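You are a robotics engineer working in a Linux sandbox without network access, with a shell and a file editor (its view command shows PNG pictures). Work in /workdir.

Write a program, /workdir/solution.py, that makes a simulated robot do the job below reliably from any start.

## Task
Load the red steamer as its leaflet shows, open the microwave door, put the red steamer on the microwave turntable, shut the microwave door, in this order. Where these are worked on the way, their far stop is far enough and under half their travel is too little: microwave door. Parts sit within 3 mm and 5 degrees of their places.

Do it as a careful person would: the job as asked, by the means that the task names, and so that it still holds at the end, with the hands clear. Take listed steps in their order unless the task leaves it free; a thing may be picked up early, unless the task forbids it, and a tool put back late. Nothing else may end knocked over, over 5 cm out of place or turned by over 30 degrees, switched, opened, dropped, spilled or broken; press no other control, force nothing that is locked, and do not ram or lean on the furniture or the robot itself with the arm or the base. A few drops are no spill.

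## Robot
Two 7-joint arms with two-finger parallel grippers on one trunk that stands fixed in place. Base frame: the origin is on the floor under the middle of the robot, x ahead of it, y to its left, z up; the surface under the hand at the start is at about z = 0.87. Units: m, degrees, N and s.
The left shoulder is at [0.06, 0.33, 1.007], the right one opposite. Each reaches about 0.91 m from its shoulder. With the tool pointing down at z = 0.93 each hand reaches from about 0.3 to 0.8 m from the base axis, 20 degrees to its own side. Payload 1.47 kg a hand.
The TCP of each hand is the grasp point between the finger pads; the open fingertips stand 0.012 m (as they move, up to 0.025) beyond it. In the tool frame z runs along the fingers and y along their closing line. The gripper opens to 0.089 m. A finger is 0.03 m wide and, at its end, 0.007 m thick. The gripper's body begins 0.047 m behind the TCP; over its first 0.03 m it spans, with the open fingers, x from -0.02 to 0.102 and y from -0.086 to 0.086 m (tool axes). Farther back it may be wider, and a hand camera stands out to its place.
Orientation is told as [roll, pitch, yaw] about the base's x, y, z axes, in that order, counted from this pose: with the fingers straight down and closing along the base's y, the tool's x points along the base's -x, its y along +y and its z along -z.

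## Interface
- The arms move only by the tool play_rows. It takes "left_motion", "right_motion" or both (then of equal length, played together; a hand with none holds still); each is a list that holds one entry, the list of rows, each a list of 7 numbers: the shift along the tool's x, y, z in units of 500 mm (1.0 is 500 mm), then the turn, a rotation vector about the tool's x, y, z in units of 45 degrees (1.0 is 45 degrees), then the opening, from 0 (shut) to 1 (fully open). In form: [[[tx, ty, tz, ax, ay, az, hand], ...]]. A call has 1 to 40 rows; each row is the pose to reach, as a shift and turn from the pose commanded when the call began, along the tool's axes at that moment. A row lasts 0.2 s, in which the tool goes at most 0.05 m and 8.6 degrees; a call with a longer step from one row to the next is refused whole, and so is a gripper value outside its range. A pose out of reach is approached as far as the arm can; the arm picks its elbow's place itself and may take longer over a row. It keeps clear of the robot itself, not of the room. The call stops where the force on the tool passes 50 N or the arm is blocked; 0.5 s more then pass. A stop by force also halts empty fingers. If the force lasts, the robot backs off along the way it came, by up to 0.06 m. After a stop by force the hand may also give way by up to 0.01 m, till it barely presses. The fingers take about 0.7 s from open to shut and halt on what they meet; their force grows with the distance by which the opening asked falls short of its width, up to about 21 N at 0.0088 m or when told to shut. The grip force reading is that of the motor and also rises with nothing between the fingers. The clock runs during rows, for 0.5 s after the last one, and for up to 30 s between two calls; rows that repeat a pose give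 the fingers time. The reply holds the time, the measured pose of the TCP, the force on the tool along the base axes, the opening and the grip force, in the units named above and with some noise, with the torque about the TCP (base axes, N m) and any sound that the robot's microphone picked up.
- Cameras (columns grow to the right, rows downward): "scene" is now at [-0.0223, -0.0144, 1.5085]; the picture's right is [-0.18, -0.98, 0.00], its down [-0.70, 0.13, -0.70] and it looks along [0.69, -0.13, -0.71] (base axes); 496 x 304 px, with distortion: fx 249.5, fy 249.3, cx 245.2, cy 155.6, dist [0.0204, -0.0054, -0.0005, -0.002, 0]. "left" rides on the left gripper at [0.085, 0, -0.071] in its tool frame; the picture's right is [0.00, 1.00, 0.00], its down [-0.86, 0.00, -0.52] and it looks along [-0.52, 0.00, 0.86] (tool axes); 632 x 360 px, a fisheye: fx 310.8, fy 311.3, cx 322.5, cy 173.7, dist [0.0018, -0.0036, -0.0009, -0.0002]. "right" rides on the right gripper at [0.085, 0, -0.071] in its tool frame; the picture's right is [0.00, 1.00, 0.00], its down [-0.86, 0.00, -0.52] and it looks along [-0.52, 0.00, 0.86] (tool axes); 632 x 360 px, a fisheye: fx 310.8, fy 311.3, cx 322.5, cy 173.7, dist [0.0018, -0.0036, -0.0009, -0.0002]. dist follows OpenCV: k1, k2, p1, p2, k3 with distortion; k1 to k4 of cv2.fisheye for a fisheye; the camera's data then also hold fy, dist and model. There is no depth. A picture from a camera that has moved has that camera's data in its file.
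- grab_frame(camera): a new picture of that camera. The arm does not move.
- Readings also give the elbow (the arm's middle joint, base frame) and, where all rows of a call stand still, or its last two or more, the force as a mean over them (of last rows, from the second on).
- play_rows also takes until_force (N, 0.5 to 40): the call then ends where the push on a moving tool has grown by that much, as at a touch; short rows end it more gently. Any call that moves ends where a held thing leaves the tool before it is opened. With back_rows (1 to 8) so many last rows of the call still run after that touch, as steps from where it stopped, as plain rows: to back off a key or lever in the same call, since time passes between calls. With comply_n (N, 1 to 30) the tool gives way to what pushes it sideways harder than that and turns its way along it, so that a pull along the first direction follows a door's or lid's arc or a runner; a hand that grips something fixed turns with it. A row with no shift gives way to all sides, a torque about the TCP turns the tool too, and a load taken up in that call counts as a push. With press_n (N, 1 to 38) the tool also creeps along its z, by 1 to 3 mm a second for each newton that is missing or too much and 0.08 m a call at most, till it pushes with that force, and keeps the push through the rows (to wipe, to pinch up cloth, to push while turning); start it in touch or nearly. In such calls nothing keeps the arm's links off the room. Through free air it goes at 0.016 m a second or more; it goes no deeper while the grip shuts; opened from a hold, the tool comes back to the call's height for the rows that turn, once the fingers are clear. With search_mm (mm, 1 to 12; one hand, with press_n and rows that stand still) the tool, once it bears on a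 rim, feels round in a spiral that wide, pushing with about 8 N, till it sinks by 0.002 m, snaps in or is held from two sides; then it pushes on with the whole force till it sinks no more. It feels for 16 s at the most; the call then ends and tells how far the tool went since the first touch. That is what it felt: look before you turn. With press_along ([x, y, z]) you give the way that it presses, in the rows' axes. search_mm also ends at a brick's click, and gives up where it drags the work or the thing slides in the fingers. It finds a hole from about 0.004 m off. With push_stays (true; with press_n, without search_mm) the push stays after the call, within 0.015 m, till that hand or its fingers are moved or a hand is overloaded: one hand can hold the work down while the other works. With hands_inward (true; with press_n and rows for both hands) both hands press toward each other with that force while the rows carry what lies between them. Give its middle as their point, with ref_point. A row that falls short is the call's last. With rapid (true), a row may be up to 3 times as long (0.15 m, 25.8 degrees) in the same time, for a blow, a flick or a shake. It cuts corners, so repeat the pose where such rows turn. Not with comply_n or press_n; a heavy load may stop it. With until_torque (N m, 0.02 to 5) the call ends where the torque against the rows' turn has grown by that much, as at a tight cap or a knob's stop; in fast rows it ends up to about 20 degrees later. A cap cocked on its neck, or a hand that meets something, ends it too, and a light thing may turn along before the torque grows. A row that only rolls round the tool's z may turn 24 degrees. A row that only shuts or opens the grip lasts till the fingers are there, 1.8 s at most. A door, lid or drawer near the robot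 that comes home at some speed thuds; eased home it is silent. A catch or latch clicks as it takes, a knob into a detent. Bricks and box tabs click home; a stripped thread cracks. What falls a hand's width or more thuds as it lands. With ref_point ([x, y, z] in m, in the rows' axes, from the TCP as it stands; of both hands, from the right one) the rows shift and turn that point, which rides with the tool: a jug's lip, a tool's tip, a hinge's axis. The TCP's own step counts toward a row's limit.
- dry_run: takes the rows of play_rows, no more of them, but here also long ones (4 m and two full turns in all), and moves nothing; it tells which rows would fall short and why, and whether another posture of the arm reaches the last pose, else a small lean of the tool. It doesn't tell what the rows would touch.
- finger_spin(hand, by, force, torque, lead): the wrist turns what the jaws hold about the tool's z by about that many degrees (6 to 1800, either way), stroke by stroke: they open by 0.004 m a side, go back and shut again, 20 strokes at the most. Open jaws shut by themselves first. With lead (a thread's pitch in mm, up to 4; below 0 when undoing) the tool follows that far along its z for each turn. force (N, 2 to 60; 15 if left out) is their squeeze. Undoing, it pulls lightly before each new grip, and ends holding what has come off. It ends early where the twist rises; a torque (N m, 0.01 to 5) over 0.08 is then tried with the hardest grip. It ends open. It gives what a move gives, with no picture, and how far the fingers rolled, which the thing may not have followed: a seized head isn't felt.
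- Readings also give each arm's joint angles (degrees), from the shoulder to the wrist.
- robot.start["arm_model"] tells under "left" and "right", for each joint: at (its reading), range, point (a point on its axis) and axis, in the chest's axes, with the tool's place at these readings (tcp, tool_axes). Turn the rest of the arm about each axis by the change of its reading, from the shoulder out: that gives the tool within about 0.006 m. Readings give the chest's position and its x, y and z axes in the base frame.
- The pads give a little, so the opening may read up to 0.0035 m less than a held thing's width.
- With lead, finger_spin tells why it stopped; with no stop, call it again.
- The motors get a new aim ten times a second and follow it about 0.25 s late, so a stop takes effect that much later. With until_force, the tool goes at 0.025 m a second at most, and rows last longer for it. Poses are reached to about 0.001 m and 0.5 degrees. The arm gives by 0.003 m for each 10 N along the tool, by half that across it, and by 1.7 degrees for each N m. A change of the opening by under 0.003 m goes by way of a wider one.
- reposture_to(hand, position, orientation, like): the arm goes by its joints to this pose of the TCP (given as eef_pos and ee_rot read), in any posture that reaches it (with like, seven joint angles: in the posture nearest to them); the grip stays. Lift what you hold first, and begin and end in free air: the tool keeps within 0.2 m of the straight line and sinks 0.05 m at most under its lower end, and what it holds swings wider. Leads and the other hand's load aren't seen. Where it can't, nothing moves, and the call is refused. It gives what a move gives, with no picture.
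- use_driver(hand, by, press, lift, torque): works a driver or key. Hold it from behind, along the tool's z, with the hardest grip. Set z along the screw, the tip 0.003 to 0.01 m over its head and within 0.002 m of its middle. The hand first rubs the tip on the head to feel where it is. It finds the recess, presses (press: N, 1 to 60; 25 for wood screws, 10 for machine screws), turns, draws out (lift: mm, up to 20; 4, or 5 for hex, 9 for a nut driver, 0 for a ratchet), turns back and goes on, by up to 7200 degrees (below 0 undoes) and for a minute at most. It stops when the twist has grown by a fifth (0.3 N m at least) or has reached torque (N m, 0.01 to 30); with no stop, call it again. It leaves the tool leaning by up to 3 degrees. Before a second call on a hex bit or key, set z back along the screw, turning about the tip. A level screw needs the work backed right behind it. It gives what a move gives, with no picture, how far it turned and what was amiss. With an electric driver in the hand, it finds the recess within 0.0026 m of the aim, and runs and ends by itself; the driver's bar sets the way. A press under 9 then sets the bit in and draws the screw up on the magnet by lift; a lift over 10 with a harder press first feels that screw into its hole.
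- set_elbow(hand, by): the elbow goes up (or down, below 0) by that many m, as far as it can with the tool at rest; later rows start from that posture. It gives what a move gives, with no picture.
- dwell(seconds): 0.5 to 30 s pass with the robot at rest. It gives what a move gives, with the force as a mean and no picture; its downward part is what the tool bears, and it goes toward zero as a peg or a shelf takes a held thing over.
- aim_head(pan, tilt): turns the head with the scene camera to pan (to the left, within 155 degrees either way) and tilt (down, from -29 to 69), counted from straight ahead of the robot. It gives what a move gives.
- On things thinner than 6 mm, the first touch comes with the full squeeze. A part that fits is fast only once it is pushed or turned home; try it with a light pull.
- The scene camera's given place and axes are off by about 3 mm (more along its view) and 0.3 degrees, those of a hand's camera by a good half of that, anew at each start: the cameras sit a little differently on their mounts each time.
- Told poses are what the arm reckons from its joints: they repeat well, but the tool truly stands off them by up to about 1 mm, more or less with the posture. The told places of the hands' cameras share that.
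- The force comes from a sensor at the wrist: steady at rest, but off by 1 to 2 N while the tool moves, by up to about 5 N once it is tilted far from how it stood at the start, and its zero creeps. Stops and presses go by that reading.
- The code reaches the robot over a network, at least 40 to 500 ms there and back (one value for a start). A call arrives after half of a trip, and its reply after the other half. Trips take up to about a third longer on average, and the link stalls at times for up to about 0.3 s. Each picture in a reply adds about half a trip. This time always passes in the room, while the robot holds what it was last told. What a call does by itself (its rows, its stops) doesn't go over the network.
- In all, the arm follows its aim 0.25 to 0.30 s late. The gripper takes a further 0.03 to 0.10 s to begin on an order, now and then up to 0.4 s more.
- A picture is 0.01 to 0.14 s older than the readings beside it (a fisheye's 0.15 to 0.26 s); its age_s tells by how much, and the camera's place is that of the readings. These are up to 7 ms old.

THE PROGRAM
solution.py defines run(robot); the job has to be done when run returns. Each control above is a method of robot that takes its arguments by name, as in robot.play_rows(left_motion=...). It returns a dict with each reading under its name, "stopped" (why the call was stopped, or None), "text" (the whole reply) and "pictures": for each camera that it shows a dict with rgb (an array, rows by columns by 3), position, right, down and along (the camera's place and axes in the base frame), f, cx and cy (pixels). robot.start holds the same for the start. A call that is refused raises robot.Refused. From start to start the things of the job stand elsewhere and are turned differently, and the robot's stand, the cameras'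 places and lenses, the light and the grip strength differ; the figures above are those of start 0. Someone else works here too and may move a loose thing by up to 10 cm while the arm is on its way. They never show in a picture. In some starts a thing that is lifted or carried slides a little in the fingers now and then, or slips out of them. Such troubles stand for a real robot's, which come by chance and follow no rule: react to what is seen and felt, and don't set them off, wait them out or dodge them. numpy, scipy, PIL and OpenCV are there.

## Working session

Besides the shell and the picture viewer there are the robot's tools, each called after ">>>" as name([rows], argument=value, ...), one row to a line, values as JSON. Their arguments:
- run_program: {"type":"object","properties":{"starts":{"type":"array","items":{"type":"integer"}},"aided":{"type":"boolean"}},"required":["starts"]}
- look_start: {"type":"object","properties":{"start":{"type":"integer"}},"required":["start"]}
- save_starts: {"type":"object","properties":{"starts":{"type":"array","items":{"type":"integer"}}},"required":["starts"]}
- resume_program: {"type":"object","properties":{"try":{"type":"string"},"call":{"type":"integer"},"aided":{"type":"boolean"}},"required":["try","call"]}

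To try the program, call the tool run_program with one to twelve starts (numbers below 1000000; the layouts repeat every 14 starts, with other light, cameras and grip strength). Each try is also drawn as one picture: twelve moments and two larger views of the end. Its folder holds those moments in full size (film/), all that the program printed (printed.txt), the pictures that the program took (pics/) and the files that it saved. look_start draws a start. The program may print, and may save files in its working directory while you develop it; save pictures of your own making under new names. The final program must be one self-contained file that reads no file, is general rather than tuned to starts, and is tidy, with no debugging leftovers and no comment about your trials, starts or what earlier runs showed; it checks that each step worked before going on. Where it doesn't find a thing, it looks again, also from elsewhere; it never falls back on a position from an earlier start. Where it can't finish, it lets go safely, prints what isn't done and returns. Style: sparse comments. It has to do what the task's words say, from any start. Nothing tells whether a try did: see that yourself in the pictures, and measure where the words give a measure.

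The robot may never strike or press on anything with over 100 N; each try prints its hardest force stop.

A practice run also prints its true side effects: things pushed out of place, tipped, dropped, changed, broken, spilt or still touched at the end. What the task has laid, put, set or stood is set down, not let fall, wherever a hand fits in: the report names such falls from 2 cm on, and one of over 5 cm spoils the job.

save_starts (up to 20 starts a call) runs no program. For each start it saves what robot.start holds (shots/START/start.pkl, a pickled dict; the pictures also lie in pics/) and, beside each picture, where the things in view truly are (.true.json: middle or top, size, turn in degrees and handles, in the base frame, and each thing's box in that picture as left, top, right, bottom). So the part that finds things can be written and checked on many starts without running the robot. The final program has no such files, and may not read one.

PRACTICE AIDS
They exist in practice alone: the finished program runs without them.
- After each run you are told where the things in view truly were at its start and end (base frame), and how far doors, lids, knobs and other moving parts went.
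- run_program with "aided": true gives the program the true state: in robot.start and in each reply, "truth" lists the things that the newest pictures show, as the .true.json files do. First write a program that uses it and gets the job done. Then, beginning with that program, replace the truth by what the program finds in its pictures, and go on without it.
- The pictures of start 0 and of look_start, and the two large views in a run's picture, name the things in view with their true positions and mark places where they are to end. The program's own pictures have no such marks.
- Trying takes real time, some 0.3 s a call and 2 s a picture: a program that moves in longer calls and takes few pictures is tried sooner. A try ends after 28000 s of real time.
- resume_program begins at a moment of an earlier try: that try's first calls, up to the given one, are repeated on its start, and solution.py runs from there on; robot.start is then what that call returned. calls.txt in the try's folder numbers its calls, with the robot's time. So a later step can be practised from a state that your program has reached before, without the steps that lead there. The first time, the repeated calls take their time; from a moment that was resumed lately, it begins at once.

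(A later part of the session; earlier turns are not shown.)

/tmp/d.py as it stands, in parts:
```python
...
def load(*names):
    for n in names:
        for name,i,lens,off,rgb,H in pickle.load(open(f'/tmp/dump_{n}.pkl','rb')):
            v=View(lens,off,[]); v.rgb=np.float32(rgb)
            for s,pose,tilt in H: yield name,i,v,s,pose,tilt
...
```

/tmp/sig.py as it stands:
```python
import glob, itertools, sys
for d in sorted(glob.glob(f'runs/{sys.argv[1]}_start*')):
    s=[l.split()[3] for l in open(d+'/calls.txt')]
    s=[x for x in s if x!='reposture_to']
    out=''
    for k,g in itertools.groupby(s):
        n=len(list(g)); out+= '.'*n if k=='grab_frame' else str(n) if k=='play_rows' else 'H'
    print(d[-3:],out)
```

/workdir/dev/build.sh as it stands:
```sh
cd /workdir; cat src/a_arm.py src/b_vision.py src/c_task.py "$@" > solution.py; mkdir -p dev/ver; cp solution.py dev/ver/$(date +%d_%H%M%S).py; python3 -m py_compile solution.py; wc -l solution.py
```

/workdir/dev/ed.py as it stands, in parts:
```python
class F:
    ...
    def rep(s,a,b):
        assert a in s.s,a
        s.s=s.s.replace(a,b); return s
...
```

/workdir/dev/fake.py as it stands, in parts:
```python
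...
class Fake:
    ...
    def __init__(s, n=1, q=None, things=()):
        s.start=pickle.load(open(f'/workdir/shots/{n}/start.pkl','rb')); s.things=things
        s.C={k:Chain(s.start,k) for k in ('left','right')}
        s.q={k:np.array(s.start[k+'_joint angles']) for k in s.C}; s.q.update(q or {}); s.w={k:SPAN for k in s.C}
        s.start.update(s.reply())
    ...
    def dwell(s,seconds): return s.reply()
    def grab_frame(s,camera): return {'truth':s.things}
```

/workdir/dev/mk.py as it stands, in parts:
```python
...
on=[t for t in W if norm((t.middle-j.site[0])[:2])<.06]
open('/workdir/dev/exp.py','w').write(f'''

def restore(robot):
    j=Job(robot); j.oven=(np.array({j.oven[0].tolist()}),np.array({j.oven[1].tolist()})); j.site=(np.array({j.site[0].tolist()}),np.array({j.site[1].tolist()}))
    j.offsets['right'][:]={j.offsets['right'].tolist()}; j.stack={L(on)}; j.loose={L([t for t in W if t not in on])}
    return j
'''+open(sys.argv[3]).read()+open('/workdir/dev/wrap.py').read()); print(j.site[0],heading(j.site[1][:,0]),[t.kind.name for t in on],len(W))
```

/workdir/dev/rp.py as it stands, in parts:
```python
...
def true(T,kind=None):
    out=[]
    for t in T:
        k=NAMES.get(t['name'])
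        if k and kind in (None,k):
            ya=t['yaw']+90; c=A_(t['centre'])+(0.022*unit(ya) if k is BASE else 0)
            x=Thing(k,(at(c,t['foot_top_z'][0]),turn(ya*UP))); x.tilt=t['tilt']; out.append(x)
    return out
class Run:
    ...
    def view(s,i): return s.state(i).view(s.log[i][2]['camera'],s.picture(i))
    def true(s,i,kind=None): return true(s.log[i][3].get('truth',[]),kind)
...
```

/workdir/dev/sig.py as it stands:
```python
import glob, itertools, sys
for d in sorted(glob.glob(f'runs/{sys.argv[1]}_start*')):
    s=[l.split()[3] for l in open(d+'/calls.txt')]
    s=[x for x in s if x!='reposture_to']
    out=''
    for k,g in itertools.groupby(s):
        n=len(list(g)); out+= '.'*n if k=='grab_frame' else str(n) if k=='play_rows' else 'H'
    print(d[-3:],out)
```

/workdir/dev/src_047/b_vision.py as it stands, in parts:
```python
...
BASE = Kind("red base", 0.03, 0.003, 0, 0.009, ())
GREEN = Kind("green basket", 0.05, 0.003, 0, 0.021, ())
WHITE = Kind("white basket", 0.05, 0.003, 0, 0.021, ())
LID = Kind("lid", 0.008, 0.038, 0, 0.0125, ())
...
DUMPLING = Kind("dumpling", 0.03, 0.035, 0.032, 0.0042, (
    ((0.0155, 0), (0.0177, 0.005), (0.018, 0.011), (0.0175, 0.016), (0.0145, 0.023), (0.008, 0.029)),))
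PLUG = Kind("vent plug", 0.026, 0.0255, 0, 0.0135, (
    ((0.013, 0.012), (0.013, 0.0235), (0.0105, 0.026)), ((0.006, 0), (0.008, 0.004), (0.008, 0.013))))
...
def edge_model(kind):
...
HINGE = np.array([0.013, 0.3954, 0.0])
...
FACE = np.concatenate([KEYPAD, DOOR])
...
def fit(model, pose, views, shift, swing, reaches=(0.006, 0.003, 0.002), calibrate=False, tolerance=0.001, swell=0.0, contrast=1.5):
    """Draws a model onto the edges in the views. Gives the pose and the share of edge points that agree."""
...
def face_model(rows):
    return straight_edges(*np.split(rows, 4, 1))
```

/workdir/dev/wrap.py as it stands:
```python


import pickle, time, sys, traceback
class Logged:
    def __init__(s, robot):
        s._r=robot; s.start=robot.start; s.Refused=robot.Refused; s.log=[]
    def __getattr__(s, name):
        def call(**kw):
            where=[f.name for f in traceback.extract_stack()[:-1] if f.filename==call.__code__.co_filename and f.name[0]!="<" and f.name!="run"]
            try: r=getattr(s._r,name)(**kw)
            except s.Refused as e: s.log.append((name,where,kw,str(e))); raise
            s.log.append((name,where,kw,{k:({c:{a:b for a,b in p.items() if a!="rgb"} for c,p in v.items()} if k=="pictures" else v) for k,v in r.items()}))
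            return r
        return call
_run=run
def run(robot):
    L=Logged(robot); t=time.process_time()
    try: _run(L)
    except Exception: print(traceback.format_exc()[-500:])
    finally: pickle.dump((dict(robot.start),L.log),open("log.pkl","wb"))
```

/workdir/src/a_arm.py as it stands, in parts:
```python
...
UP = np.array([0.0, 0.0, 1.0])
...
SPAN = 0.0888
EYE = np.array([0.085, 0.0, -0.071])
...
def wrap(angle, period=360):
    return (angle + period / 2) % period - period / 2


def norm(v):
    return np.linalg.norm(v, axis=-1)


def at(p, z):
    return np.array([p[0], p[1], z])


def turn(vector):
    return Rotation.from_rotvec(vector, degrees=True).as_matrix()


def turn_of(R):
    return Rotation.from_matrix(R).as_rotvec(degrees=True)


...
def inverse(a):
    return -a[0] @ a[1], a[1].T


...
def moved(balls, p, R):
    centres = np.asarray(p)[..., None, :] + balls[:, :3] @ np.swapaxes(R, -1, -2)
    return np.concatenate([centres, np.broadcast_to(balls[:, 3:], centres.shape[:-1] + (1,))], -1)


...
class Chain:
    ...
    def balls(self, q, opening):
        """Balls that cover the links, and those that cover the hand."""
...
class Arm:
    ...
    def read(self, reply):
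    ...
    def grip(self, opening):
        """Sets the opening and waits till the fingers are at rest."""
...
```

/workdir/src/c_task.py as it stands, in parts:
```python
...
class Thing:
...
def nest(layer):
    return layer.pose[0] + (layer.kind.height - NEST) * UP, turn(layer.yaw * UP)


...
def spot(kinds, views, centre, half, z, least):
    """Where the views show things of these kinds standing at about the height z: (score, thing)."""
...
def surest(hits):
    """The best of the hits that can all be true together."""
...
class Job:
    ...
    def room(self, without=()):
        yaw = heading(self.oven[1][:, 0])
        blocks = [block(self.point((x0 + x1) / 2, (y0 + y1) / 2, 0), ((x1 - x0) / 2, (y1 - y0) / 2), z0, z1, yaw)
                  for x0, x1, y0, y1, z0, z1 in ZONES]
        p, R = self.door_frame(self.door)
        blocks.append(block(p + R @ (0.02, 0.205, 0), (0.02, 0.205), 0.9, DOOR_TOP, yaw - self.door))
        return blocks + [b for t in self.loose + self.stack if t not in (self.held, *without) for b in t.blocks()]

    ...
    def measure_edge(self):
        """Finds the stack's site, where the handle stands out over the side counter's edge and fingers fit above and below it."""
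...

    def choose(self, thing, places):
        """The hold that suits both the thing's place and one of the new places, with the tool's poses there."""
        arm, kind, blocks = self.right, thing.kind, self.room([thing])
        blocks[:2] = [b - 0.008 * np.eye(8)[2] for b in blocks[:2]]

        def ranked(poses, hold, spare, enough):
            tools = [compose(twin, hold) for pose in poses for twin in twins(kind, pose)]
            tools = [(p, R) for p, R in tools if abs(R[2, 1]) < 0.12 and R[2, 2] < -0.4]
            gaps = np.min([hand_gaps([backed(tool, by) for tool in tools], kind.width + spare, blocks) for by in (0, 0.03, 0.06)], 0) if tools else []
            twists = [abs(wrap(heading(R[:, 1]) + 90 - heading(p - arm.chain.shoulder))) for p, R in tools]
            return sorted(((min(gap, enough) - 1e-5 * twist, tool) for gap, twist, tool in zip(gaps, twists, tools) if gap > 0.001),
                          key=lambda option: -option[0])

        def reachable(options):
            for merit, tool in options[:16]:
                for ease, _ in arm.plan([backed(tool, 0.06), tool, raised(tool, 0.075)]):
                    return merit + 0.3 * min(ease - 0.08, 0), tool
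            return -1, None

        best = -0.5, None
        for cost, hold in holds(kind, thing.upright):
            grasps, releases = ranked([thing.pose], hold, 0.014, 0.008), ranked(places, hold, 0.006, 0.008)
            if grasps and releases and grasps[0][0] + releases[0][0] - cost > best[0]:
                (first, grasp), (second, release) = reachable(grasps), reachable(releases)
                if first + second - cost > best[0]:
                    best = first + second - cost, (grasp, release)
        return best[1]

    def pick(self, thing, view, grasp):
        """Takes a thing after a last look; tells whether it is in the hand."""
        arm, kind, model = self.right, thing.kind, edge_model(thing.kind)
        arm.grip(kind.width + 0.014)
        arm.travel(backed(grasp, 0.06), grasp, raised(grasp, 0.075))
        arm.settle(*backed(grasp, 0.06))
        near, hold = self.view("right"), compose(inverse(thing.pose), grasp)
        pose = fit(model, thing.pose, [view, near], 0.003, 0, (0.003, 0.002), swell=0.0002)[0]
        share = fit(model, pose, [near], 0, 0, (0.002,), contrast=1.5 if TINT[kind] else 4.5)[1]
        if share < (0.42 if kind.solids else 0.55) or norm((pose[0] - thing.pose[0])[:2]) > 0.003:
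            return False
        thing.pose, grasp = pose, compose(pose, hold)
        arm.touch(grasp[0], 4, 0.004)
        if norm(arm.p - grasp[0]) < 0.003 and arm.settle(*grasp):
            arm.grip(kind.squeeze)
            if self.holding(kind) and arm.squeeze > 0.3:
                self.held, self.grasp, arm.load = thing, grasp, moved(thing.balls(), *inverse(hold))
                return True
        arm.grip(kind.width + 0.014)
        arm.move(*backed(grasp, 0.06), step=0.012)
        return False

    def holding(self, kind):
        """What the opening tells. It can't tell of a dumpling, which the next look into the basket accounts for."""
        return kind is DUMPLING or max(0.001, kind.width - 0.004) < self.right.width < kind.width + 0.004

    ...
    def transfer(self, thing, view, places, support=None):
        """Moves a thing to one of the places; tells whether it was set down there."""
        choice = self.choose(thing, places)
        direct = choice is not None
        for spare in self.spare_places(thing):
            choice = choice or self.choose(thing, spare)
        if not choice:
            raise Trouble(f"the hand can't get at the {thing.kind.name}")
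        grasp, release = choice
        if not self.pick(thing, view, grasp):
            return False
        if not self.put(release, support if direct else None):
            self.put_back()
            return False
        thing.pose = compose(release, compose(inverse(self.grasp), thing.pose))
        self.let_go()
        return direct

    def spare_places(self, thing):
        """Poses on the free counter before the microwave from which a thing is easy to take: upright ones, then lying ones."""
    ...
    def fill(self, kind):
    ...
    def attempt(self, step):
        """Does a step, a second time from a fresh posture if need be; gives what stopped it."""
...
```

```bash
cd /workdir && sed -n 366,378p runs/049_start222/calls.txt | cut -c1-200; sed -n 388,398p runs/049_start217/calls.txt | cut -c1-200; cat dev/dh.py; cat dev/loss.py; sed -n 1,30p src/b_vision.py; cat dev/rp.py
```

```text
366 581.1 s play_rows
367 582.1 s play_rows
368 583.0 s play_rows
369 584.2 s play_rows
370 585.2 s play_rows
371 587.1 s play_rows
372 590.6 s play_rows
373 594.4 s play_rows
374 594.5 s grab_frame
375 595.5 s play_rows
376 596.4 s play_rows
377 597.4 s play_rows
378 598.4 s play_rows
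388 782.0 s play_rows
389 783.4 s play_rows
390 785.0 s play_rows
391 786.3 s play_rows
392 789.5 s play_rows
393 794.0 s play_rows
394 798.0 s play_rows
395 798.4 s grab_frame
396 800.0 s play_rows
397 801.4 s play_rows
398 802.8 s play_rows
exec(open('/workdir/dev/rp.py').read())
import pickle
rows=[]
for r in runs('034','039','040','044'):
    others=0; mine=[]
    for i in r.find('put'):
        try:
            g=max(k for k in range(i) if r.log[k][1][-3:-1]==['pick','grip']); n=max(k for k in r.find('pick') if k<g)
        except ValueError: continue
        G=r.state(g).right.pose; P=r.state(i).right.pose
        t0=min(r.true(n),key=lambda t:abs(norm((t.middle-G[0])[:2])-(0 if t.kind.solids or t.kind is LID else .068))+abs(t.middle[2]-G[0][2]))
        T=r.true(i,t0.kind)
        if not T: continue
        t1=min(T,key=lambda t:norm(t.middle-P[0]))
        d=(t1.middle-P[0])@P[1]-(t0.middle-G[0])@G[1]
        if t0.kind is DUMPLING:
            L=[l for l in r.log[g:i] if not isinstance(l[3],str) and 'right_width' in l[3]]
            mine.append((r.name,i,mm(d).tolist(),[l[3]['right_gripper_force'] for l in L],[l[3]['right_width'] for l in L],round(np.degrees(np.arccos(-G[1][2,2]))),mm((t0.middle-G[0])@G[1]).tolist()))
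        elif abs(d[2])>.0025: others+=1
    rows+=[(*m,others) for m in mine]
pickle.dump(rows,open('/tmp/dh.pkl','wb'))
F=np.array([np.mean(x[3][:2]) for x in rows]); print(len(rows),'force pct',np.percentile(F,[0,5,25,50,75,95,100]).round(1))
for x in rows:
    if max(abs(x[2][0]),abs(x[2][2]))>1.8: print(*x)
import glob,pickle,numpy as np,collections
N=collections.Counter()
for f in sorted(glob.glob('runs/*/log.pkl')):
    name=f.split('/')[1]
    if int(name[:3])<21: continue
    try: st,log=pickle.load(open(f,'rb'))
    except Exception: continue
    if len(log)<150: continue
    w0=None
    for i,(n,w,kw,rep) in enumerate(log):
        if isinstance(rep,str) or 'right_width' not in rep: continue
        prev=next((l for l in log[:i][::-1] if not isinstance(l[3],str) and 'right_width' in l[3]),None)
        if 'put' in w and prev and 'pick' in prev[1]:
            w0=prev[3]['right_width']; f0=prev[3]['right_gripper_force']; t0=prev[3]['time_s']; p0=np.array(prev[3]['right_eef_pos'])
            kind='dump' if f0<6 and .03<w0<.036 else 'wall' if w0<.01 else 'plug' if w0<.028 else 'lid' if 'add_layer' in w else 'corn'
            N[kind]+=1; lost=False
        if 'put' in w and w0 and not lost:
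            thud='thud' in rep.get('text','').partition('heard')[2][:30]
            gone=(rep['right_gripper_force']<0.25 and rep['right_width']<w0-0.0005) if kind=='dump' else rep['right_width']<w0-0.0025
            if thud or gone:
                lost=True
                print(name,i,kind,n,w[-3:],'dt',round(rep['time_s']-t0,1),'d',np.round(np.array(rep['right_eef_pos'])-p0,3),'w',w0,rep['right_width'],'f',f0,'THUD'*thud,(rep.get('stopped') or '')[22:50])
print(N)


# ---------------------------------------------------------------- the things
# A pose is (middle of the foot, axes). The base's handle lies along its -x.

COUNTER = 0.87
HALF = 0.07
WALL = 0.0683
NEST = 0.006
SEAT = 0.0467
FLOOR = 0.01

Kind = namedtuple("Kind", "name height width squeeze tips solids")
BASE = Kind("red base", 0.03, 0.003, 0, 0.009, ())
GREEN = Kind("green basket", 0.05, 0.003, 0, 0.021, ())
WHITE = Kind("white basket", 0.05, 0.003, 0, 0.021, ())
LID = Kind("lid", 0.008, 0.038, 0, 0.0125, ())
CORN = Kind("corn", 0.032, 0.04, 0.034, 0.008, (((0.0204, 0), (0.0204, 0.032)),))
DUMPLING = Kind("dumpling", 0.03, 0.035, 0.032, 0.0042, (
    ((0.0155, 0), (0.0177, 0.005), (0.018, 0.011), (0.0175, 0.016), (0.0145, 0.023), (0.008, 0.029)),))
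PLUG = Kind("vent plug", 0.026, 0.0255, 0, 0.0135, (
    ((0.013, 0.012), (0.013, 0.0235), (0.0105, 0.026)), ((0.006, 0), (0.008, 0.004), (0.008, 0.013))))

# Weights of red, green and blue that make a thing stand out.
TINT = {BASE: (1, -0.5, -0.5), LID: (1, -0.5, -0.5), GREEN: (-0.5, 1, -0.5), WHITE: (0.3, 0.3, 0.3),
        CORN: (1, -0.2, -0.8), DUMPLING: None, PLUG: None}


def colour_mask(kind, rgb):
    r, g, b = np.moveaxis(rgb, -1, 0)
"""Run(name): logged calls + pictures with truth. R.replay(version) re-runs the program on the log."""
import sys,json,glob,time,traceback,pickle,os
sys.path.insert(0,'/workdir/dev'); from ld import tile,label
for f in ([os.environ['VER']] if 'VER' in os.environ else ['/workdir/src/a_arm.py','/workdir/src/b_vision.py','/workdir/src/c_task.py']): exec(compile(open(f).read(),f,'exec'))
np.set_printoptions(suppress=True,linewidth=190,precision=4); A_=np.array
NAMES={'red steamer':BASE,'green steamer basket':GREEN,'white steamer basket':WHITE,'red steamer lid':LID,'corn piece':CORN,'dumpling':DUMPLING,'white vent plug':PLUG}
def mm(v): return (np.array(v)*1000).round(1)
def true(T,kind=None):
    out=[]
    for t in T:
        k=NAMES.get(t['name'])
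        if k and kind in (None,k):
            ya=t['yaw']+90; c=A_(t['centre'])+(0.022*unit(ya) if k is BASE else 0)
            x=Thing(k,(at(c,t['foot_top_z'][0]),turn(ya*UP))); x.tilt=t['tilt']; out.append(x)
    return out
class Run:
    class Refused(Exception): pass
    def __init__(s,name):
        s.name=name; d=f'/workdir/runs/{name}'; s.start,s.log=pickle.load(open(d+'/log.pkl','rb')); s.i=0
        fs=sorted((f for f in glob.glob(d+'/pics/*.png') if '/000_' not in f),key=lambda f:int(f.split('/')[-1].split('_')[0]))
        s.pics=[i for i,l in enumerate(s.log) if isinstance(l[3],dict) and l[3].get('pictures')]; it=iter(fs); s.file={}
        for i in s.pics:
            for c in s.log[i][3]['pictures']: f=next(it); s.file[i,f[:-4].split('_')[-1]]=f
        s.pics=[i for i in s.pics if s.log[i][0]=='grab_frame']; s.job=Job(s)
        n=int(name.split('start')[1])%14; s.o=A_([t for t in json.load(open(f'/workdir/shots/{n}/pics/000_left.true.json'))['things'] if t['name']=='microwave door'][0]['pivot'])-[.634,.351,1.04]
    def where(s,i): return '/'.join(s.log[i][1])
    def find(s,*keys): return [i for i in s.pics if all(k in s.where(i) for k in keys)]
    def picture(s,i):
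        c=s.log[i][2]['camera']; return dict(s.log[i][3]['pictures'][c],rgb=cv2.imread(s.file[i,c])[...,::-1].copy())
    def state(s,i):
        r=next((l[3] for l in s.log[i::-1] if isinstance(l[3],dict) and 'right_eef_pos' in l[3]),s.start); s.job.left.read(r); s.job.right.read(r); return s.job
    def view(s,i): return s.state(i).view(s.log[i][2]['camera'],s.picture(i))
    def true(s,i,kind=None): return true(s.log[i][3].get('truth',[]),kind)
    def calibrate(s):
        I=[i for i in s.find('calibrate') if 'find' not in s.where(i)][-5:]; V=[s.view(i) for i in I]; t=surest(spot([BASE],V[2:3],V[2].mount[0],.2,.87,.2))[0]
        s.base=fit(edge_model(BASE),t.pose,V,(.005,.005,0),(0,0,3),(.008,.004,.002,.002),calibrate=True); s.V=V; return s
    def __getattr__(s,name):
        def call(**kw):
            n,w,k,r=s.log[s.i]; assert n==name,(s.i,n,name); s.i+=1
            if isinstance(r,str): raise s.Refused(r)
            if n=='grab_frame': s.last=s.i-1; return dict(r,pictures={k['camera']:s.picture(s.i-1)})
            return r
        return call
def draw(v,model,pose,size=70,sc=2):
    X,n,_=model((v.mount[0]-pose[0])@pose[1]); uv=v.project(pose[0]+X@pose[1].T); c=uv.mean(0)
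    M=np.array([[sc,0,size*sc-c[0]*sc],[0,sc,size*sc-c[1]*sc]]); im=cv2.warpAffine(np.nan_to_num(v.rgb,nan=60),M,(int(2*size*sc),)*2,flags=cv2.INTER_CUBIC)
    for u in (uv-c+size)*sc: cv2.circle(im,(int(round(u[0])),int(round(u[1]))),0,(0,255,255),-1)
    return im
def runs(*pre): return [Run(os.path.basename(d)) for p in pre for d in sorted(glob.glob(f'/workdir/runs/{p}' + ('' if 'start' in p else '_*')),key=lambda d:int(d.split('start')[1]))]
def err(r,i,t):
    T=r.true(i,t.kind)
    if not T: return None
    x=min(T,key=lambda x:norm(x.middle-t.middle)); return mm(t.middle-x.middle)
def trace(r,a,b,kind=None):
    for i in range(a,min(b,len(r.log))):
        n,w,k,x=r.log[i]
        if n=='grab_frame': print(i,'PIC','/'.join(w[-3:]),[(t.pose[0].round(3).tolist(),t.tilt) for t in r.true(i,kind)] if kind else ''); continue
        h=k.get('hand','left' if 'left_motion' in k else 'right')
        print(i,'/'.join(w[-3:-1]),x[h+'_eef_pos'],x[h+'_width'],x[h+'_force'],(x['stopped'] or '').split(':')[-1][:28],*[l for l in x['text'].split('\n') if 'heard' in l])
def prep(r,measure=False):
    j=r.job; R=turn(-.95*UP); j.oven=(at(r.o,0)+[.634,.351,0]-R@HINGE,R); j.site=(at(r.o,0)+[.2997,-.313,.87],turn(-90*UP))
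    if measure:
        r.calibrate(); V=[r.view(i) for i in r.find('measure_microwave')[-3:]]
        j.oven=fit(face_model(FACE), j.oven, V, (0.01, 0.01, 0), (0, 0, 2), (0.012, 0.006, 0.003, 0.002))[0]
    return j
```

```bash
cd /workdir && sed -n 30,293p src/b_vision.py
```

```text
    r, g, b = np.moveaxis(rgb, -1, 0)
    if kind in (BASE, LID):
        return (r - g > 0.2 * r + 8) & (g - b < 0.3 * (r - g))
    if kind is GREEN:
        return g - np.maximum(r, b) > 0.1 * g + 4
    if kind is CORN:
        return (g - b > 0.42 * g + 10) & (g > 0.55 * r) & (g < 1.05 * r)
    return (np.ptp(rgb, axis=-1) < (0.62 if kind is DUMPLING else 0.36) * rgb.max(-1)) & (r > 40) & (r > 0.8 * b)


def rim_outline(kind):
    """Points on the outer top edge of a square part, with their outward normals."""
    out = np.repeat(unit(np.arange(4) * 90.0), 25, 0)
    return out * HALF + np.cross(UP, out) * np.tile(np.linspace(-0.06, 0.06, 25), 4)[:, None] + kind.height * UP, out


def silhouette(kind, eye):
    """Points on the outline of a round thing as seen from `eye`, with their outward normals."""
    ray = kind.height / 2 * UP - eye
    frame = Rotation.align_vectors([ray], [UP])[0].as_matrix()
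    hulls = []
    for solid in kind.solids:
        cloud = np.concatenate([r * unit(np.arange(0, 360, 7.5)) + z * UP for r, z in solid])
        seen = (cloud - eye) @ frame
        flat = np.float32(1000 * seen[:, :2] / seen[:, 2:])
        ring = cv2.convexHull(flat, returnPoints=False)[:, 0]
        hulls.append(np.c_[flat, cloud][np.r_[ring, ring[0]]])
    points, normals = [], []
    for hull in hulls:
        run = np.r_[0, np.cumsum(norm(np.diff(hull[:, :2], axis=0)))]
        steps = np.linspace(0, run[-1], int(run[-1] * norm(ray) / 2), endpoint=False)
        even = np.stack([np.interp(steps, run, column) for column in hull.T], 1)
        along = np.roll(even[:, :2], -1, 0) - np.roll(even[:, :2], 1, 0)
        bare = [all(h is hull or cv2.pointPolygonTest(np.float32(h[:, :2]), tuple(e[:2]), False) < 0 for h in hulls) for e in even]
        points.append(even[bare, 2:])
        normals.append((np.c_[along[:, 1], -along[:, 0]] / norm(along)[:, None] @ frame[:, :2].T)[bare])
    return np.concatenate(points), np.concatenate(normals)


def straight_edges(points, normals, along, tint):
    def model(eye):
        across = np.cross(along, points - eye)
        across *= (np.sign(np.sum(across * normals, 1)) / norm(across))[:, None]
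        return points, across, tint
    return model


def edge_model(kind):
    if kind.solids:
        return lambda eye: (*silhouette(kind, eye), TINT[kind])
    points, out = rim_outline(kind)
    if kind is not LID:
        points, out = np.r_[points, (points - 2 * (HALF - WALL) * out)[::2]], np.r_[out, -out[::2]]
    return straight_edges(points, out, np.cross(UP, out), TINT[kind])


# The microwave's frame: on the floor under its face, at the door's free edge, x into the cavity.
HINGE = np.array([0.013, 0.3954, 0.0])
POCKET = np.array([0.0078, 0.0317, 1.03])
TURNTABLE = np.array([0.1743, 0.204, 0.948])
DOOR_TOP = 1.178


def panel(x, y0, y1, z0, z1, tint, sides="rlbt"):
    """Rows of point, outward normal, direction and tint along the chosen sides of an upright rectangle."""
    ys, zs = np.arange(y0 + 0.008, y1 - 0.007, 0.004), np.arange(z0 + 0.008, z1 - 0.007, 0.004)
    rows = {"r": [(x, y0, z, 0, -1, 0, 0, 0, 1) for z in zs], "l": [(x, y1, z, 0, 1, 0, 0, 0, 1) for z in zs],
            "b": [(x, y, z0, 0, 0, -1, 0, 1, 0) for y in ys], "t": [(x, y, z1, 0, 0, 1, 0, 1, 0) for y in ys]}
    return [(*row, *tint) for side in sides for row in rows[side]]


KEYPAD = np.array(panel(0, -0.09, -0.008, 0.9155, 1.16, (-1, 0, 1)) + panel(0, -0.084, -0.016, 1.1187, 1.1503, (-0.3, 0, -0.3)))
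DOOR = np.array(panel(0.008, 0.025, 0.0465, 0.985, 1.099, (-0.3, -0.3, -0.3), "l")
                + panel(0.01, 0.076, 0.3475, 0.9592, 1.1155, (-0.7, 0, 0.2)) + panel(0, 0, 0.4, 0.904, 1.17, (0.7, 0, -0.2), "b"))
FACE = np.concatenate([KEYPAD, DOOR])
GREEN_BAND = np.array(panel(-HALF, -HALF, HALF, BASE.height, BASE.height + GREEN.height - NEST, TINT[GREEN]))


# ---------------------------------------------------------------- vision

MOUNT_PLAY = np.array([0.002, 0.002, 0.004, 0.2, 0.2, 0.2])


class View:
    """A picture with its lens. `offset` corrects the camera's mount; `hidden` holds groups of balls to blank out."""

    def __init__(self, picture, offset, hidden):
        self.lens, self.offset = picture, offset
        axes = np.array([picture["right"], picture["down"], picture["along"]]).T
        self.mount = np.array(picture["position"]), turn(turn_of(axes))
        self.rgb = np.float32(picture["rgb"])
        mask = np.zeros(self.rgb.shape[:2], np.uint8)
        rows, columns = np.indices(mask.shape)
        if picture.get("model") == "fisheye":
            mask[np.hypot(columns - picture["cx"], rows - picture["cy"]) > 1.02 * picture["f"]] = 1
        star = np.array([d / norm(d) for d in itertools.product((-1.0, 0.0, 1.0), repeat=3) if any(d)])
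        for balls in hidden:
            cloud = (balls[:, None, :3] + balls[:, None, 3:] * star).reshape(-1, 3)
            ray = cloud - self.mount[0]
            cloud = cloud[ray @ axes[:, 2] > 0.3 * norm(ray)]
            if len(cloud) > 2:
                cv2.fillConvexPoly(mask, cv2.convexHull(np.int32(self.project(cloud))), 1)
        self.rgb[mask > 0] = np.nan

    def pose(self, offset=None):
        offset = self.offset if offset is None else offset
        return compose(self.mount, (offset[:3], turn(offset[3:])))

    def project(self, points, offset=None):
        (p, R), lens = self.pose(offset), self.lens
        x, y, z = np.moveaxis((points - p) @ R, -1, 0)
        k = lens.get("dist", [0] * 4)
        if lens.get("model") == "fisheye":
            r = np.hypot(x, y) + 1e-12
            angle = np.arctan2(r, z)
            gain = angle * np.polyval([*k[::-1], 1], np.minimum(angle, 1.3) ** 2) / r
        else:
            z = np.maximum(z, 1e-3)
            gain = np.polyval([k[1], k[0], 1], np.minimum((x * x + y * y) / (z * z), 2)) / z
        return np.stack([lens["f"] * gain * x + lens["cx"], lens.get("fy", lens["f"]) * gain * y + lens["cy"]], -1)

    def sample(self, points):
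        pixels = np.float32(self.project(points)).reshape(len(points), -1, 2)
        return cv2.remap(self.rgb, pixels, None, cv2.INTER_LINEAR, borderValue=(np.nan,) * 3).reshape(points.shape)

    def edges(self, points, normals, reach, tint):
        """Where the edge next to each point is seen, and how strong it is."""
        steps = np.linspace(-1.5, 1.5, 61) * reach
        rays = points - self.mount[0]
        along = np.cross(normals, rays) / self.lens["f"]
        line = points[:, None] + steps[:, None] * normals[:, None]
        rgb = np.mean([self.sample(line + k * along[:, None]) for k in (-1.5, 0, 1.5)], 0)
        pixel = np.median(norm(rays)) / self.lens["f"] / (steps[1] - steps[0])
        slope = ndimage.gaussian_filter1d(rgb, max(0.8 * pixel, 1), axis=1, order=1, mode="nearest", truncate=2.5) * max(pixel, 1)
        if tint is None:
            strength = np.hypot(slope.mean(-1), 3 * (slope[..., 0] - slope[..., 2]))
        else:
            strength = -np.sum(slope * np.reshape(tint, (-1, 1, 3)), -1)
        seen = np.isfinite(strength[:, 22:39]).all(1)
        strength = np.nan_to_num(strength)
        peaks = strength * (strength >= ndimage.maximum_filter1d(strength, 3))
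        k = 8 + np.argmax((peaks * np.exp(-(steps / reach) ** 2))[:, 8:-8], 1)
        a, b, c = (strength[np.arange(len(k)), k + j] for j in (-1, 0, 1))
        shift = steps[k] + np.clip((c - a) / (2 * (2 * b - a - c) + 1e-6), -0.5, 0.5) * (steps[1] - steps[0])
        return points + shift[:, None] * normals, np.where(seen, b, np.nan)


def fit(model, pose, views, shift, swing, reaches=(0.006, 0.003, 0.002), calibrate=False, tolerance=0.001, swell=0.0, contrast=1.5):
    """Draws a model onto the edges in the views. Gives the pose and the share of edge points that agree."""
    spread = np.r_[np.broadcast_to(shift, 3), np.broadcast_to(swing, 3), swell, MOUNT_PLAY * calibrate]
    offset, x = views[0].offset, np.zeros(13)

    def posed(x):
        return pose[0] + (x * spread)[:3], turn((x * spread)[3:6]) @ pose[1]

    def misfit(x):
        p, R = posed(x)
        return np.concatenate([np.sum((view.project(p + local @ R.T, view.offset + (x * spread)[7:]) - pixel) * gauge, 1)
                               for view, local, pixel, gauge, _ in found]) + x[6] * swell

    for reach in reaches:
        (p, R), found = posed(x), []
        for view in views:
            local, normals, tint = model((view.mount[0] - p) @ R)
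            nudge = compose(view.pose(), inverse(view.pose(view.offset + (x * spread)[7:])))
            points, normals = nudge[0] + (p + local @ R.T) @ nudge[1].T, normals @ R.T
            points, strength = view.edges(points, normals, reach, tint)
            seen = np.isfinite(strength)
            pixel = view.project(points[seen])
            gauge = (view.project((points + 1e-4 * normals)[seen]) - pixel) / 1e-4
            found.append((view, local[seen], pixel, gauge / norm(gauge)[:, None] ** 2, strength[seen]))
        strength = np.concatenate([f[4] for f in found])
        if len(strength) < 15:
            return pose, 0.0
        for _ in range(5):
            error = misfit(x)
            weight = np.clip(strength / 6, 0, 1) / (1 + (error / (0.2 * reach)) ** 2) / (0.25 * reach) ** 2
            J = np.stack([(misfit(x + 1e-3 * e) - error) * 1e3 if s else 0 * error for e, s in zip(np.eye(13), spread)], 1)
            x -= np.linalg.solve(J.T @ (J * weight[:, None]) + np.eye(13), J.T @ (weight * error) + x)
    share = np.mean((np.abs(misfit(x)) < tolerance) & (strength > contrast))
    if calibrate and share > 0.6:
        offset += (x * spread)[7:]
    return posed(x), share


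class Plan:
    """What the views show on one plane: colours and the directions of edges."""

    def __init__(self, views, centre, half, z, cell=0.001, axes=np.eye(3)):
        x, y = (np.arange(c - h, c + h, cell) for c, h in zip(centre, np.broadcast_to(half, 2)))
        self.grid, self.cell = np.stack(np.broadcast_arrays(x[:, None], y, z), -1) @ axes.T, cell
        self.rgb, self.field, total = 0, 0, 0
        for view in views:
            rgb = view.sample(self.grid)
            smooth = cv2.GaussianBlur(np.log(rgb + 25), (5, 5), 0.8)
            gx, gy = np.gradient(3 * smooth - 2 * smooth.mean(-1, keepdims=True), axis=(0, 1))
            power = np.nan_to_num((gx * gx + gy * gy).mean(-1))
            field = np.stack([(gx * gx - gy * gy).mean(-1), 2 * (gx * gy).mean(-1)], -1)
            field /= np.sqrt(power * cv2.dilate(power, np.ones((5, 5))))[..., None] + 4e-4
            rays = view.mount[0] - self.grid
            weight = np.float32((rays @ axes[:, 2] / norm(rays)) ** 8 * (power > 0))[..., None]
            self.rgb += np.nan_to_num(rgb) * weight
            self.field += np.nan_to_num(field) * weight
            total += weight
        self.rgb /= total + 1e-6
        self.field /= total + 0.02

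    def correlate(self, image, points, weights):
        size = int(np.abs(points[:, :2]).max() / self.cell) + 2
        kernel = np.zeros((2 * size + 1,) * 2, np.float32)
        np.add.at(kernel, tuple(np.int32(np.round(points[:, :2] / self.cell)).T + size), weights / len(points))
        return cv2.filter2D(np.float32(image), -1, cv2.GaussianBlur(kernel, (3, 3), 0.6), borderType=cv2.BORDER_CONSTANT)

    def match(self, points, normals):
        angle = 2 * np.arctan2(normals[:, 1], normals[:, 0])
        return self.correlate(self.field[..., 0], points, np.cos(angle)) + self.correlate(self.field[..., 1], points, np.sin(angle))

    def search(self, outlines, mask, least, apart, inset=0.003):
        """The best places for any of the outlines where the mask holds inside them: (score, place, which)."""
        scores = np.array([self.match(p, n) * np.minimum(1, 1.3 * self.correlate(mask, p - inset * n, 1.0)) for p, n in outlines])
        best, hits = scores.max(0), []
        while best.max() > least and len(hits) < 12:
            i, j = np.unravel_index(best.argmax(), best.shape)
            hits.append((best[i, j], self.grid[i, j], scores[:, i, j].argmax()))
            best[norm(self.grid - self.grid[i, j]) < apart] = 0
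        return hits


def spot_squares(kind, views, centre, half, z):
    points, normals = rim_outline(kind)
    turns = turn(np.arange(0, 90, 2.5)[:, None] * UP)
    plan = Plan(views, centre, half, z + kind.height, 0.002)
    hits = plan.search([(points @ R.T, normals @ R.T) for R in turns], colour_mask(kind, plan.rgb), 0.15, 0.008 if len(views) == 1 else 0.1, 0.012)
    return [(score, (at(p, z), turns[k])) for score, p, k in hits]


def spot_rounds(kind, views, centre, half, z):
    turns = [np.eye(3)]
    if kind is not DUMPLING:
        turns += [turn(90 * unit(az)) for az in np.arange(0, 180 if kind is CORN else 360, 20.0)]
    middle, hits = kind.height / 2 * UP, []
    for group, rise in ((turns[:1], 0.014 if kind is DUMPLING else kind.height - 0.003), (turns[1:], kind.width / 2)):
        if group:
            outlines = [silhouette(kind, R[2]) for R in group]
            outlines = [((p - middle) @ R.T, n @ R.T) for (p, n), R in zip(outlines, group)]
            plan = Plan(views, centre, half, z + rise)
            for score, p, k in plan.search(outlines, colour_mask(kind, plan.rgb), 0.22, 0.022):
                hits.append((score, (at(p, z) if len(group) == 1 else p - group[k] @ middle, group[k])))
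    return sorted(hits, key=lambda hit: -hit[0])


def spot_microwave(views):
    best = 0, None
    for yaw, x in itertools.product((0, -5, 5, -10, 10), np.arange(0.48, 0.8, 0.008)):
        R = turn(yaw * UP)
        plan = Plan(views, (0.1, 1.03), (0.6, 0.16), x, 0.004, R[:, [1, 2, 0]])
        score = plan.match(FACE[:, 1:3] - (0, 1.03), FACE[:, 4:6])[:, 40]
        if score.max() > best[0]:
            best = score.max(), (at(plan.grid[score.argmax(), 40], 0), R)
    return best


def face_model(rows):
    return straight_edges(*np.split(rows, 4, 1))
```

```bash
cd /workdir && cat > dev/exp.py <<'E'


def run(robot):
    j=Job(robot); A=j.right
    for k in range(5):
        r=robot.grab_frame(camera='right')
        T=[t for t in r.get('truth',[]) if t['name']=='dumpling']
        t=min(T,key=lambda t:norm(np.array(t['centre'])-A.p))
        print(r.get('time_s'),np.round((np.array(t['centre'])-A.p)@A.R*1000,1),t['tilt'],t['foot_top_z'],A.p,A.width,A.squeeze,np.round(A.R[:,2],2))
        A.read(robot.dwell(seconds=3))
E
sh dev/build.sh dev/exp.py
```

```text
1530 solution.py
```

>>> resume_program(try="049_start222", call=371, aided=true)

```text
start 222: the program ran to its end; ended at 605 s after 10 calls; force stops 0; side effects: steamer dumpling0 is still touched; picture: runs/050_start222/film.png
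truly, at the start (base frame, m): red steamer middle [0.314, -0.352, 0.885], turned -99.0 degrees; green steamer basket middle [0.302, -0.559, 0.899], turned -88.0 degrees; corn piece middle [0.707, -0.322, 0.886], turned -38.0 degrees; corn piece middle [0.615, -0.294, 0.89], turned -90.0 degrees; corn piece middle [0.615, -0.355, 0.89], turned -90.0 degrees; corn piece middle [0.615, -0.416, 0.89], turned -90.0 degrees; white steamer basket middle [0.308, -0.729, 0.899], turned -88.0 degrees; dumpling middle [0.555, -0.233, 0.889], turned -90.0 degrees; dumpling middle [0.722, -0.427, 0.885], turned 91.0 degrees; dumpling middle [0.555, -0.355, 0.889], turned -90.0 degrees; dumpling middle [0.555, -0.416, 0.889], turned -90.0 degrees; red steamer lid middle [0.315, -0.899, 0.888], turned -88.0 degrees; white vent plug middle [0.43, -0.336, 0.883], turned 72.0 degrees; microwave door middle [0.638, 0.154, 1.039], turned to 0.0 degrees (shut 0.0, open 100.0); power level key middle [0.615, -0.08, 1.096], slid to -0.0 (shut 0.0, open 0.001); one key middle [0.615, -0.066, 1.076], slid to -0.0 (shut 0.0, open 0.001)
truly, at the end (base frame, m): red steamer middle [0.296, -0.291, 0.885], turned -180.0 degrees; green steamer basket middle [0.296, -0.312, 0.919], turned 1.0 degrees; corn piece middle [0.33, -0.279, 0.92], turned 7.0 degrees; corn piece middle [0.33, -0.345, 0.92], turned -104.0 degrees; corn piece middle [0.264, -0.345, 0.92], turned -77.0 degrees; corn piece middle [0.263, -0.279, 0.92], turned -134.0 degrees; white steamer basket middle [0.296, -0.312, 0.963], turned 1.0 degrees; dumpling middle [0.554, -0.234, 0.959], turned -90.0 degrees; dumpling middle [0.33, -0.345, 0.963], turned 61.0 degrees; dumpling middle [0.328, -0.28, 0.963], turned -44.0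 degrees; dumpling middle [0.264, -0.345, 0.963], turned -84.0 degrees; red steamer lid middle [0.315, -0.899, 0.888], turned -88.0 degrees; white vent plug middle [0.503, -0.122, 0.883], turned 21.0 degrees; microwave door middle [0.638, 0.154, 1.039], turned to 0.0 degrees (shut 0.0, open 100.0); oats key middle [0.614, -0.117, 0.977], slid to -0.0 (shut 0.0, open 0.001); steam veg key middle [0.614, -0.117, 0.954], slid to -0.0 (shut 0.0, open 0.001)
truly, parts that move: microwave door turns from 0 (shut) to 100 (open) degrees: 0 at the start, 0 to 0 on the way, 0 at the end; power level key slides from 0 (shut) to 1 (open) mm: -0 at the start, -0 to -0 on the way, -0 at the end; one key slides from 0 (shut) to 1 (open) mm: -0 at the start, -0 to -0 on the way, -0 at the end; reheat key slides from 0 (shut) to 1 (open) mm: -0 at the start, -0 to -0 on the way, -0 at the end; hot drink key slides from 0 (shut) to 1 (open) mm: -0 at the start, -0 to -0 on the way, -0 at the end; four key slides from 0 (shut) to 1 (open) mm: -0 at the start, -0 to -0 on the way, -0 at the end; eight key slides from 0 (shut) to 1 (open) mm: -0 at the start, -0 to -0 on the way, -0 at the end; seven key slides from 0 (shut) to 1 (open) mm: -0 at the start, -0 to -0 on the way, -0 at the end
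None [-5.9  1.3 14.1] 0 [0.944, 0.974] [ 0.5594 -0.2312  0.9731] 0.0324 1.0 [-0.  0. -1.]
None [-5.9  1.2 13.9] 0 [0.944, 0.974] [ 0.5594 -0.2313  0.9729] 0.0324 0.8 [-0.  0. -1.]
None [-5.9  1.2 13.9] 0 [0.944, 0.974] [ 0.5594 -0.2313  0.9729] 0.0324 1.1 [-0.  0. -1.]
None [-5.9  1.2 13.9] 0 [0.944, 0.974] [ 0.5594 -0.2313  0.9729] 0.0324 1.3 [-0.  0. -1.]
None [-5.9  1.2 13.9] 0 [0.944, 0.974] [ 0.5594 -0.2313  0.9729] 0.0324 0.7 [-0.  0. -1.]
```

```bash
cd /workdir && cp -r src dev/src_049 && cat dev/ed.py && python3 - <<'E'
exec(open('/workdir/dev/ed.py').read())
with F(C) as f:
    f.rep('''    def choose(self, thing, places):
        """The hold that suits both the thing's place and one of the new places, with the tool's poses there."""
        arm, kind, blocks = self.right, thing.kind, self.room([thing])
''','''    def choose(self, thing, places, as_it_lies=False):
        """The hold that suits both the thing's place and one of the new places, with the tool's poses there."""
        arm, kind, blocks = self.right, thing.kind, self.room([thing])
        if as_it_lies:
            thing = Thing(kind, (thing.middle - kind.height / 2 * UP, np.eye(3)))
''')
    f.rep('''        for spare in self.spare_places(thing):
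            choice = choice or self.choose(thing, spare)
        if not choice:
''','''        standing, lying = self.spare_places(thing)
        choice = choice or self.choose(thing, standing) or self.choose(thing, lying) or self.choose(thing, standing, as_it_lies=True)
        if not choice:
''')
    f.rep('''            arm.grip(kind.squeeze)
            if self.holding(kind) and arm.squeeze > 0.3:
                self.held, self.grasp, arm.load = thing, grasp, moved(thing.balls(), *inverse(hold))
                return True
''','''            for narrower in (0, 0.0032, 0.0064) if kind is DUMPLING and not thing.upright else (0,):
                arm.grip(kind.squeeze - narrower)
                if self.holding(kind) and arm.squeeze > 0.3:
                    self.held, self.grasp, arm.load = thing, grasp, moved(thing.balls(), *inverse(hold))
                    return True
''')
E
ls runs/049_start222/pics | head -50 | tr '\n' ' '; cat runs/049_start222/pics/001_right.json; python3 dev/sig.py 049_start222 2>/dev/null | cut -c1-900; cat dev/baskets.py
```

```text
class F:
    def __init__(s,f): s.f='/workdir/'+f; s.s=open(s.f).read()
    def rep(s,a,b):
        assert a in s.s,a
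        s.s=s.s.replace(a,b); return s
    def cut(s,a,b,new):
        i=s.s.index(a); j=s.s.index(b,i) if b else len(s.s); s.s=s.s[:i]+new+s.s[j:]; return s
    def __enter__(s): return s
    def __exit__(s,t,*a):
        if t is None: open(s.f,'w').write(s.s)
A,B,C='src/a_arm.py','src/b_vision.py','src/c_task.py'
000_left.json 000_left.png 000_right.json 000_right.png 000_scene.json 000_scene.png 006_right.json 006_right.png 009_right.json 009_right.png 011_right.json 011_right.png 014_right.json 014_right.png 016_right.json 016_right.png 018_right.json 018_right.png 022_right.json 022_right.png 024_right.json 024_right.png 027_right.json 027_right.png 029_right.json 029_right.png 031_right.json 031_right.png 034_right.json 034_right.png 036_right.json 036_right.png 039_right.json 039_right.png 043_right.json 043_right.png 046_right.json 046_right.png 048_right.json 048_right.png 051_right.json 051_right.png 053_right.json 053_right.png 060_right.json 060_right.png 087_right.json 087_right.png 090_right.json 090_right.png import glob, json, sys, numpy as np, cv2
run = sys.argv[1]
tiles=[]
for d in sorted(glob.glob(f'runs/{run}_start*')):
    last={}
    for j in sorted(glob.glob(d+'/pics/*_right.json')):
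        c=json.load(open(j)); aim=np.array(c['position'])+0.2*np.array(c['along'])
        if aim[0]<0.42 and c['along'][2]<-0.9:
            if abs(aim[2]-0.944)<0.008: last.setdefault('g',[]).append((j,aim[2]))
            if abs(aim[2]-0.989)<0.008: last.setdefault('w',[]).append((j,aim[2]))
    def crop(j):
        im=cv2.imread(j[:-5]+'.png'); c=json.load(open(j)); x,y=int(c['cx']),int(c['cy'])
        return im[y-125:y+125,x-125:x+125]
    g=crop(last['g'][-1][0])
    ws=[crop(j) for j,_ in last['w']]
    ws=[w for w in ws if (w[40:210,40:210,2].astype(float)-w[40:210,40:210,1]).mean()<30]
    t=np.hstack([cv2.resize(g,(200,200),interpolation=cv2.INTER_AREA),cv2.resize(ws[-1],(200,200),interpolation=cv2.INTER_AREA)])
    cv2.putText(t,d.split('start')[1],(3,16),0,0.6,(0,255,255),2)
    tiles.append(t)
while len(tiles)%3: tiles.append(0*tiles[0])
cv2.imwrite(f'/tmp/baskets_{run}.png',np.vstack([np.hstack(tiles[i:i+3]) for i in range(0,len(tiles),3)]))cat: runs/049_start222/pics/001_right.json: No such file or directory
```

```bash
cd /workdir && export OMP_NUM_THREADS=1 && cat > dev/mku.py <<'E'
"""mku.py RUN body.py -> dev/exp.py with restore(robot) (offsets, oven, site) from the pictures of an unlogged run"""
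exec(open('/workdir/dev/rp.py').read())
name=sys.argv[1]; n=int(name.split('start')[1])%14
st=pickle.load(open(f'/workdir/shots/{n}/start.pkl','rb'))
class R_: start=st
j=Job(R_)
files=sorted(glob.glob(f'/workdir/runs/{name}/pics/*_right.json'))[1:]
M=np.array([[0,1,0],[-.856,0,-.517],[-.517,0,.856]]).T
def V(f):
    c=json.load(open(f)); c['rgb']=cv2.imread(f[:-5]+'.png')[...,::-1].copy()
    R=turn(turn_of(np.array([c['right'],c['down'],c['along']]).T@M.T)); j.right.p,j.right.R,j.right.width=np.array(c['position'])-R@EYE,R,SPAN
    return j.view('right',c)
o=A_([t for t in json.load(open(f'/workdir/shots/{n}/pics/000_left.true.json'))['things'] if t['name']=='microwave door'][0]['pivot'])-[.634,.351,1.04]
R=turn(-.95*UP); j.oven=(at(o,0)+[.634,.351,0]-R@HINGE,R)
v=[V(f) for f in files[9:14]]; t=surest(spot([BASE],v[2:3],v[2].mount[0],.2,.87,.2))[0]
print(fit(edge_model(BASE),t.pose,v,(.005,.005,0),(0,0,3),(.008,.004,.004),calibrate=True)[1],j.offsets['right'])
j.oven,s=fit(face_model(FACE), j.oven, [V(f) for f in files[14:17]], (0.01, 0.01, 0), (0, 0, 2), (0.012, 0.006, 0.003, 0.002)); print(s)
j.look=lambda *a:V(files[17]); j.measure_edge(); print(j.site[0])
open('/workdir/dev/exp.py','w').write(f'''

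def restore(robot):
    j=Job(robot); j.oven=(np.array({j.oven[0].tolist()}),np.array({j.oven[1].tolist()})); j.site=(np.array({j.site[0].tolist()}),np.array({j.site[1].tolist()}))
    j.offsets['right'][:]={j.offsets['right'].tolist()}
    return j
'''+open(sys.argv[2]).read()+open('/workdir/dev/wrap.py').read())
E
cat > /tmp/body.py <<'E'
def run(robot):
    j=restore(robot)
    b=Thing(BASE,j.site); g=Thing(GREEN,nest(b)); w=Thing(WHITE,nest(g))
    j.stack=[b,g,w]; j.loose=[Thing(LID,(np.array([.315,-.899,.884]),np.eye(3))),Thing(PLUG,(np.array([.503,-.122,.87]),np.eye(3)))]
    print(j.attempt(lambda: j.fill(DUMPLING)))
E
python3 dev/mku.py 049_start222 /tmp/body.py && sh dev/build.sh dev/exp.py
```

```text
0.9616963064295485 [-0.0004 -0.0003 -0.0002  0.043   0.1356 -0.0103]
0.6868085106382978
[ 0.2963 -0.3126  0.87  ]
1554 solution.py
```

>>> resume_program(try="049_start222", call=386, aided=true)

```text
start 222: the program ran to its end; ended at 814 s after 124 calls; force stops 0; side effects: steamer dumpling0 on the floor; picture: runs/051_start222/film.png
truly, at the start (base frame, m): red steamer middle [0.314, -0.352, 0.885], turned -99.0 degrees; green steamer basket middle [0.302, -0.559, 0.899], turned -88.0 degrees; corn piece middle [0.707, -0.322, 0.886], turned -38.0 degrees; corn piece middle [0.615, -0.294, 0.89], turned -90.0 degrees; corn piece middle [0.615, -0.355, 0.89], turned -90.0 degrees; corn piece middle [0.615, -0.416, 0.89], turned -90.0 degrees; white steamer basket middle [0.308, -0.729, 0.899], turned -88.0 degrees; dumpling middle [0.555, -0.233, 0.889], turned -90.0 degrees; dumpling middle [0.722, -0.427, 0.885], turned 91.0 degrees; dumpling middle [0.555, -0.355, 0.889], turned -90.0 degrees; dumpling middle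 [0.555, -0.416, 0.889], turned -90.0 degrees; red steamer lid middle [0.315, -0.899, 0.888], turned -88.0 degrees; white vent plug middle [0.43, -0.336, 0.883], turned 72.0 degrees; microwave door middle [0.638, 0.154, 1.039], turned to 0.0 degrees (shut 0.0, open 100.0); power level key middle [0.615, -0.08, 1.096], slid to -0.0 (shut 0.0, open 0.001); one key middle [0.615, -0.066, 1.076], slid to -0.0 (shut 0.0, open 0.001)
truly, at the end (base frame, m): red steamer middle [0.296, -0.291, 0.885], turned -180.0 degrees; green steamer basket middle [0.296, -0.312, 0.919], turned 1.0 degrees; white steamer basket middle [0.296, -0.312, 0.963], turned 1.0 degrees; dumpling middle [0.33, -0.345, 0.963], turned 61.0 degrees; dumpling middle [0.328, -0.28, 0.963], turned -44.0 degrees; dumpling middle [0.264, -0.345, 0.963], turned -84.0 degrees; red steamer lid middle [0.315, -0.899, 0.888], turned -88.0 degrees; white vent plug middle [0.503, -0.122, 0.883], turned 21.0 degrees; microwave door middle [0.638, 0.154, 1.039], turned to 0.0 degrees (shut 0.0, open 100.0); microwave turntable top [0.792, 0.157, 0.948], turned -90.0 degrees; long steamer tray middle [0.308, -0.729, 0.876], turned -88.0 degrees; mug middle [0.53, -0.54, 0.917], turned -125.0 degrees; mug middle [0.545, -0.68, 0.917], turned 160.0 degrees
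truly, parts that move: microwave door turns from 0 (shut) to 100 (open) degrees: 0 at the start, 0 to 0 on the way, 0 at the end; power level key slides from 0 (shut) to 1 (open) mm: -0 at the start, -0 to -0 on the way, -0 at the end; one key slides from 0 (shut) to 1 (open) mm: -0 at the start, -0 to -0 on the way, -0 at the end; hot drink key slides from 0 (shut) to 1 (open) mm: -0 at the start, -0 to -0 on the way, -0 at the end; defrost key slides from 0 (shut) to 1 (open) mm: -0 at the start, -0 to -0 on the way, -0 at the end; start key slides from 0 (shut) to 1 (open) mm: -0 at the start, -0 to -0 on the way, -0 at the end; stop key slides from 0 (shut) to 1 (open) mm: -0 at the start, -0 to -0 on the way, -0 at the end; reheat key slides from 0 (shut) to 1 (open) mm: -0 at the start, -0 to -0 on the way, -0 at the end
no dumpling is found
```

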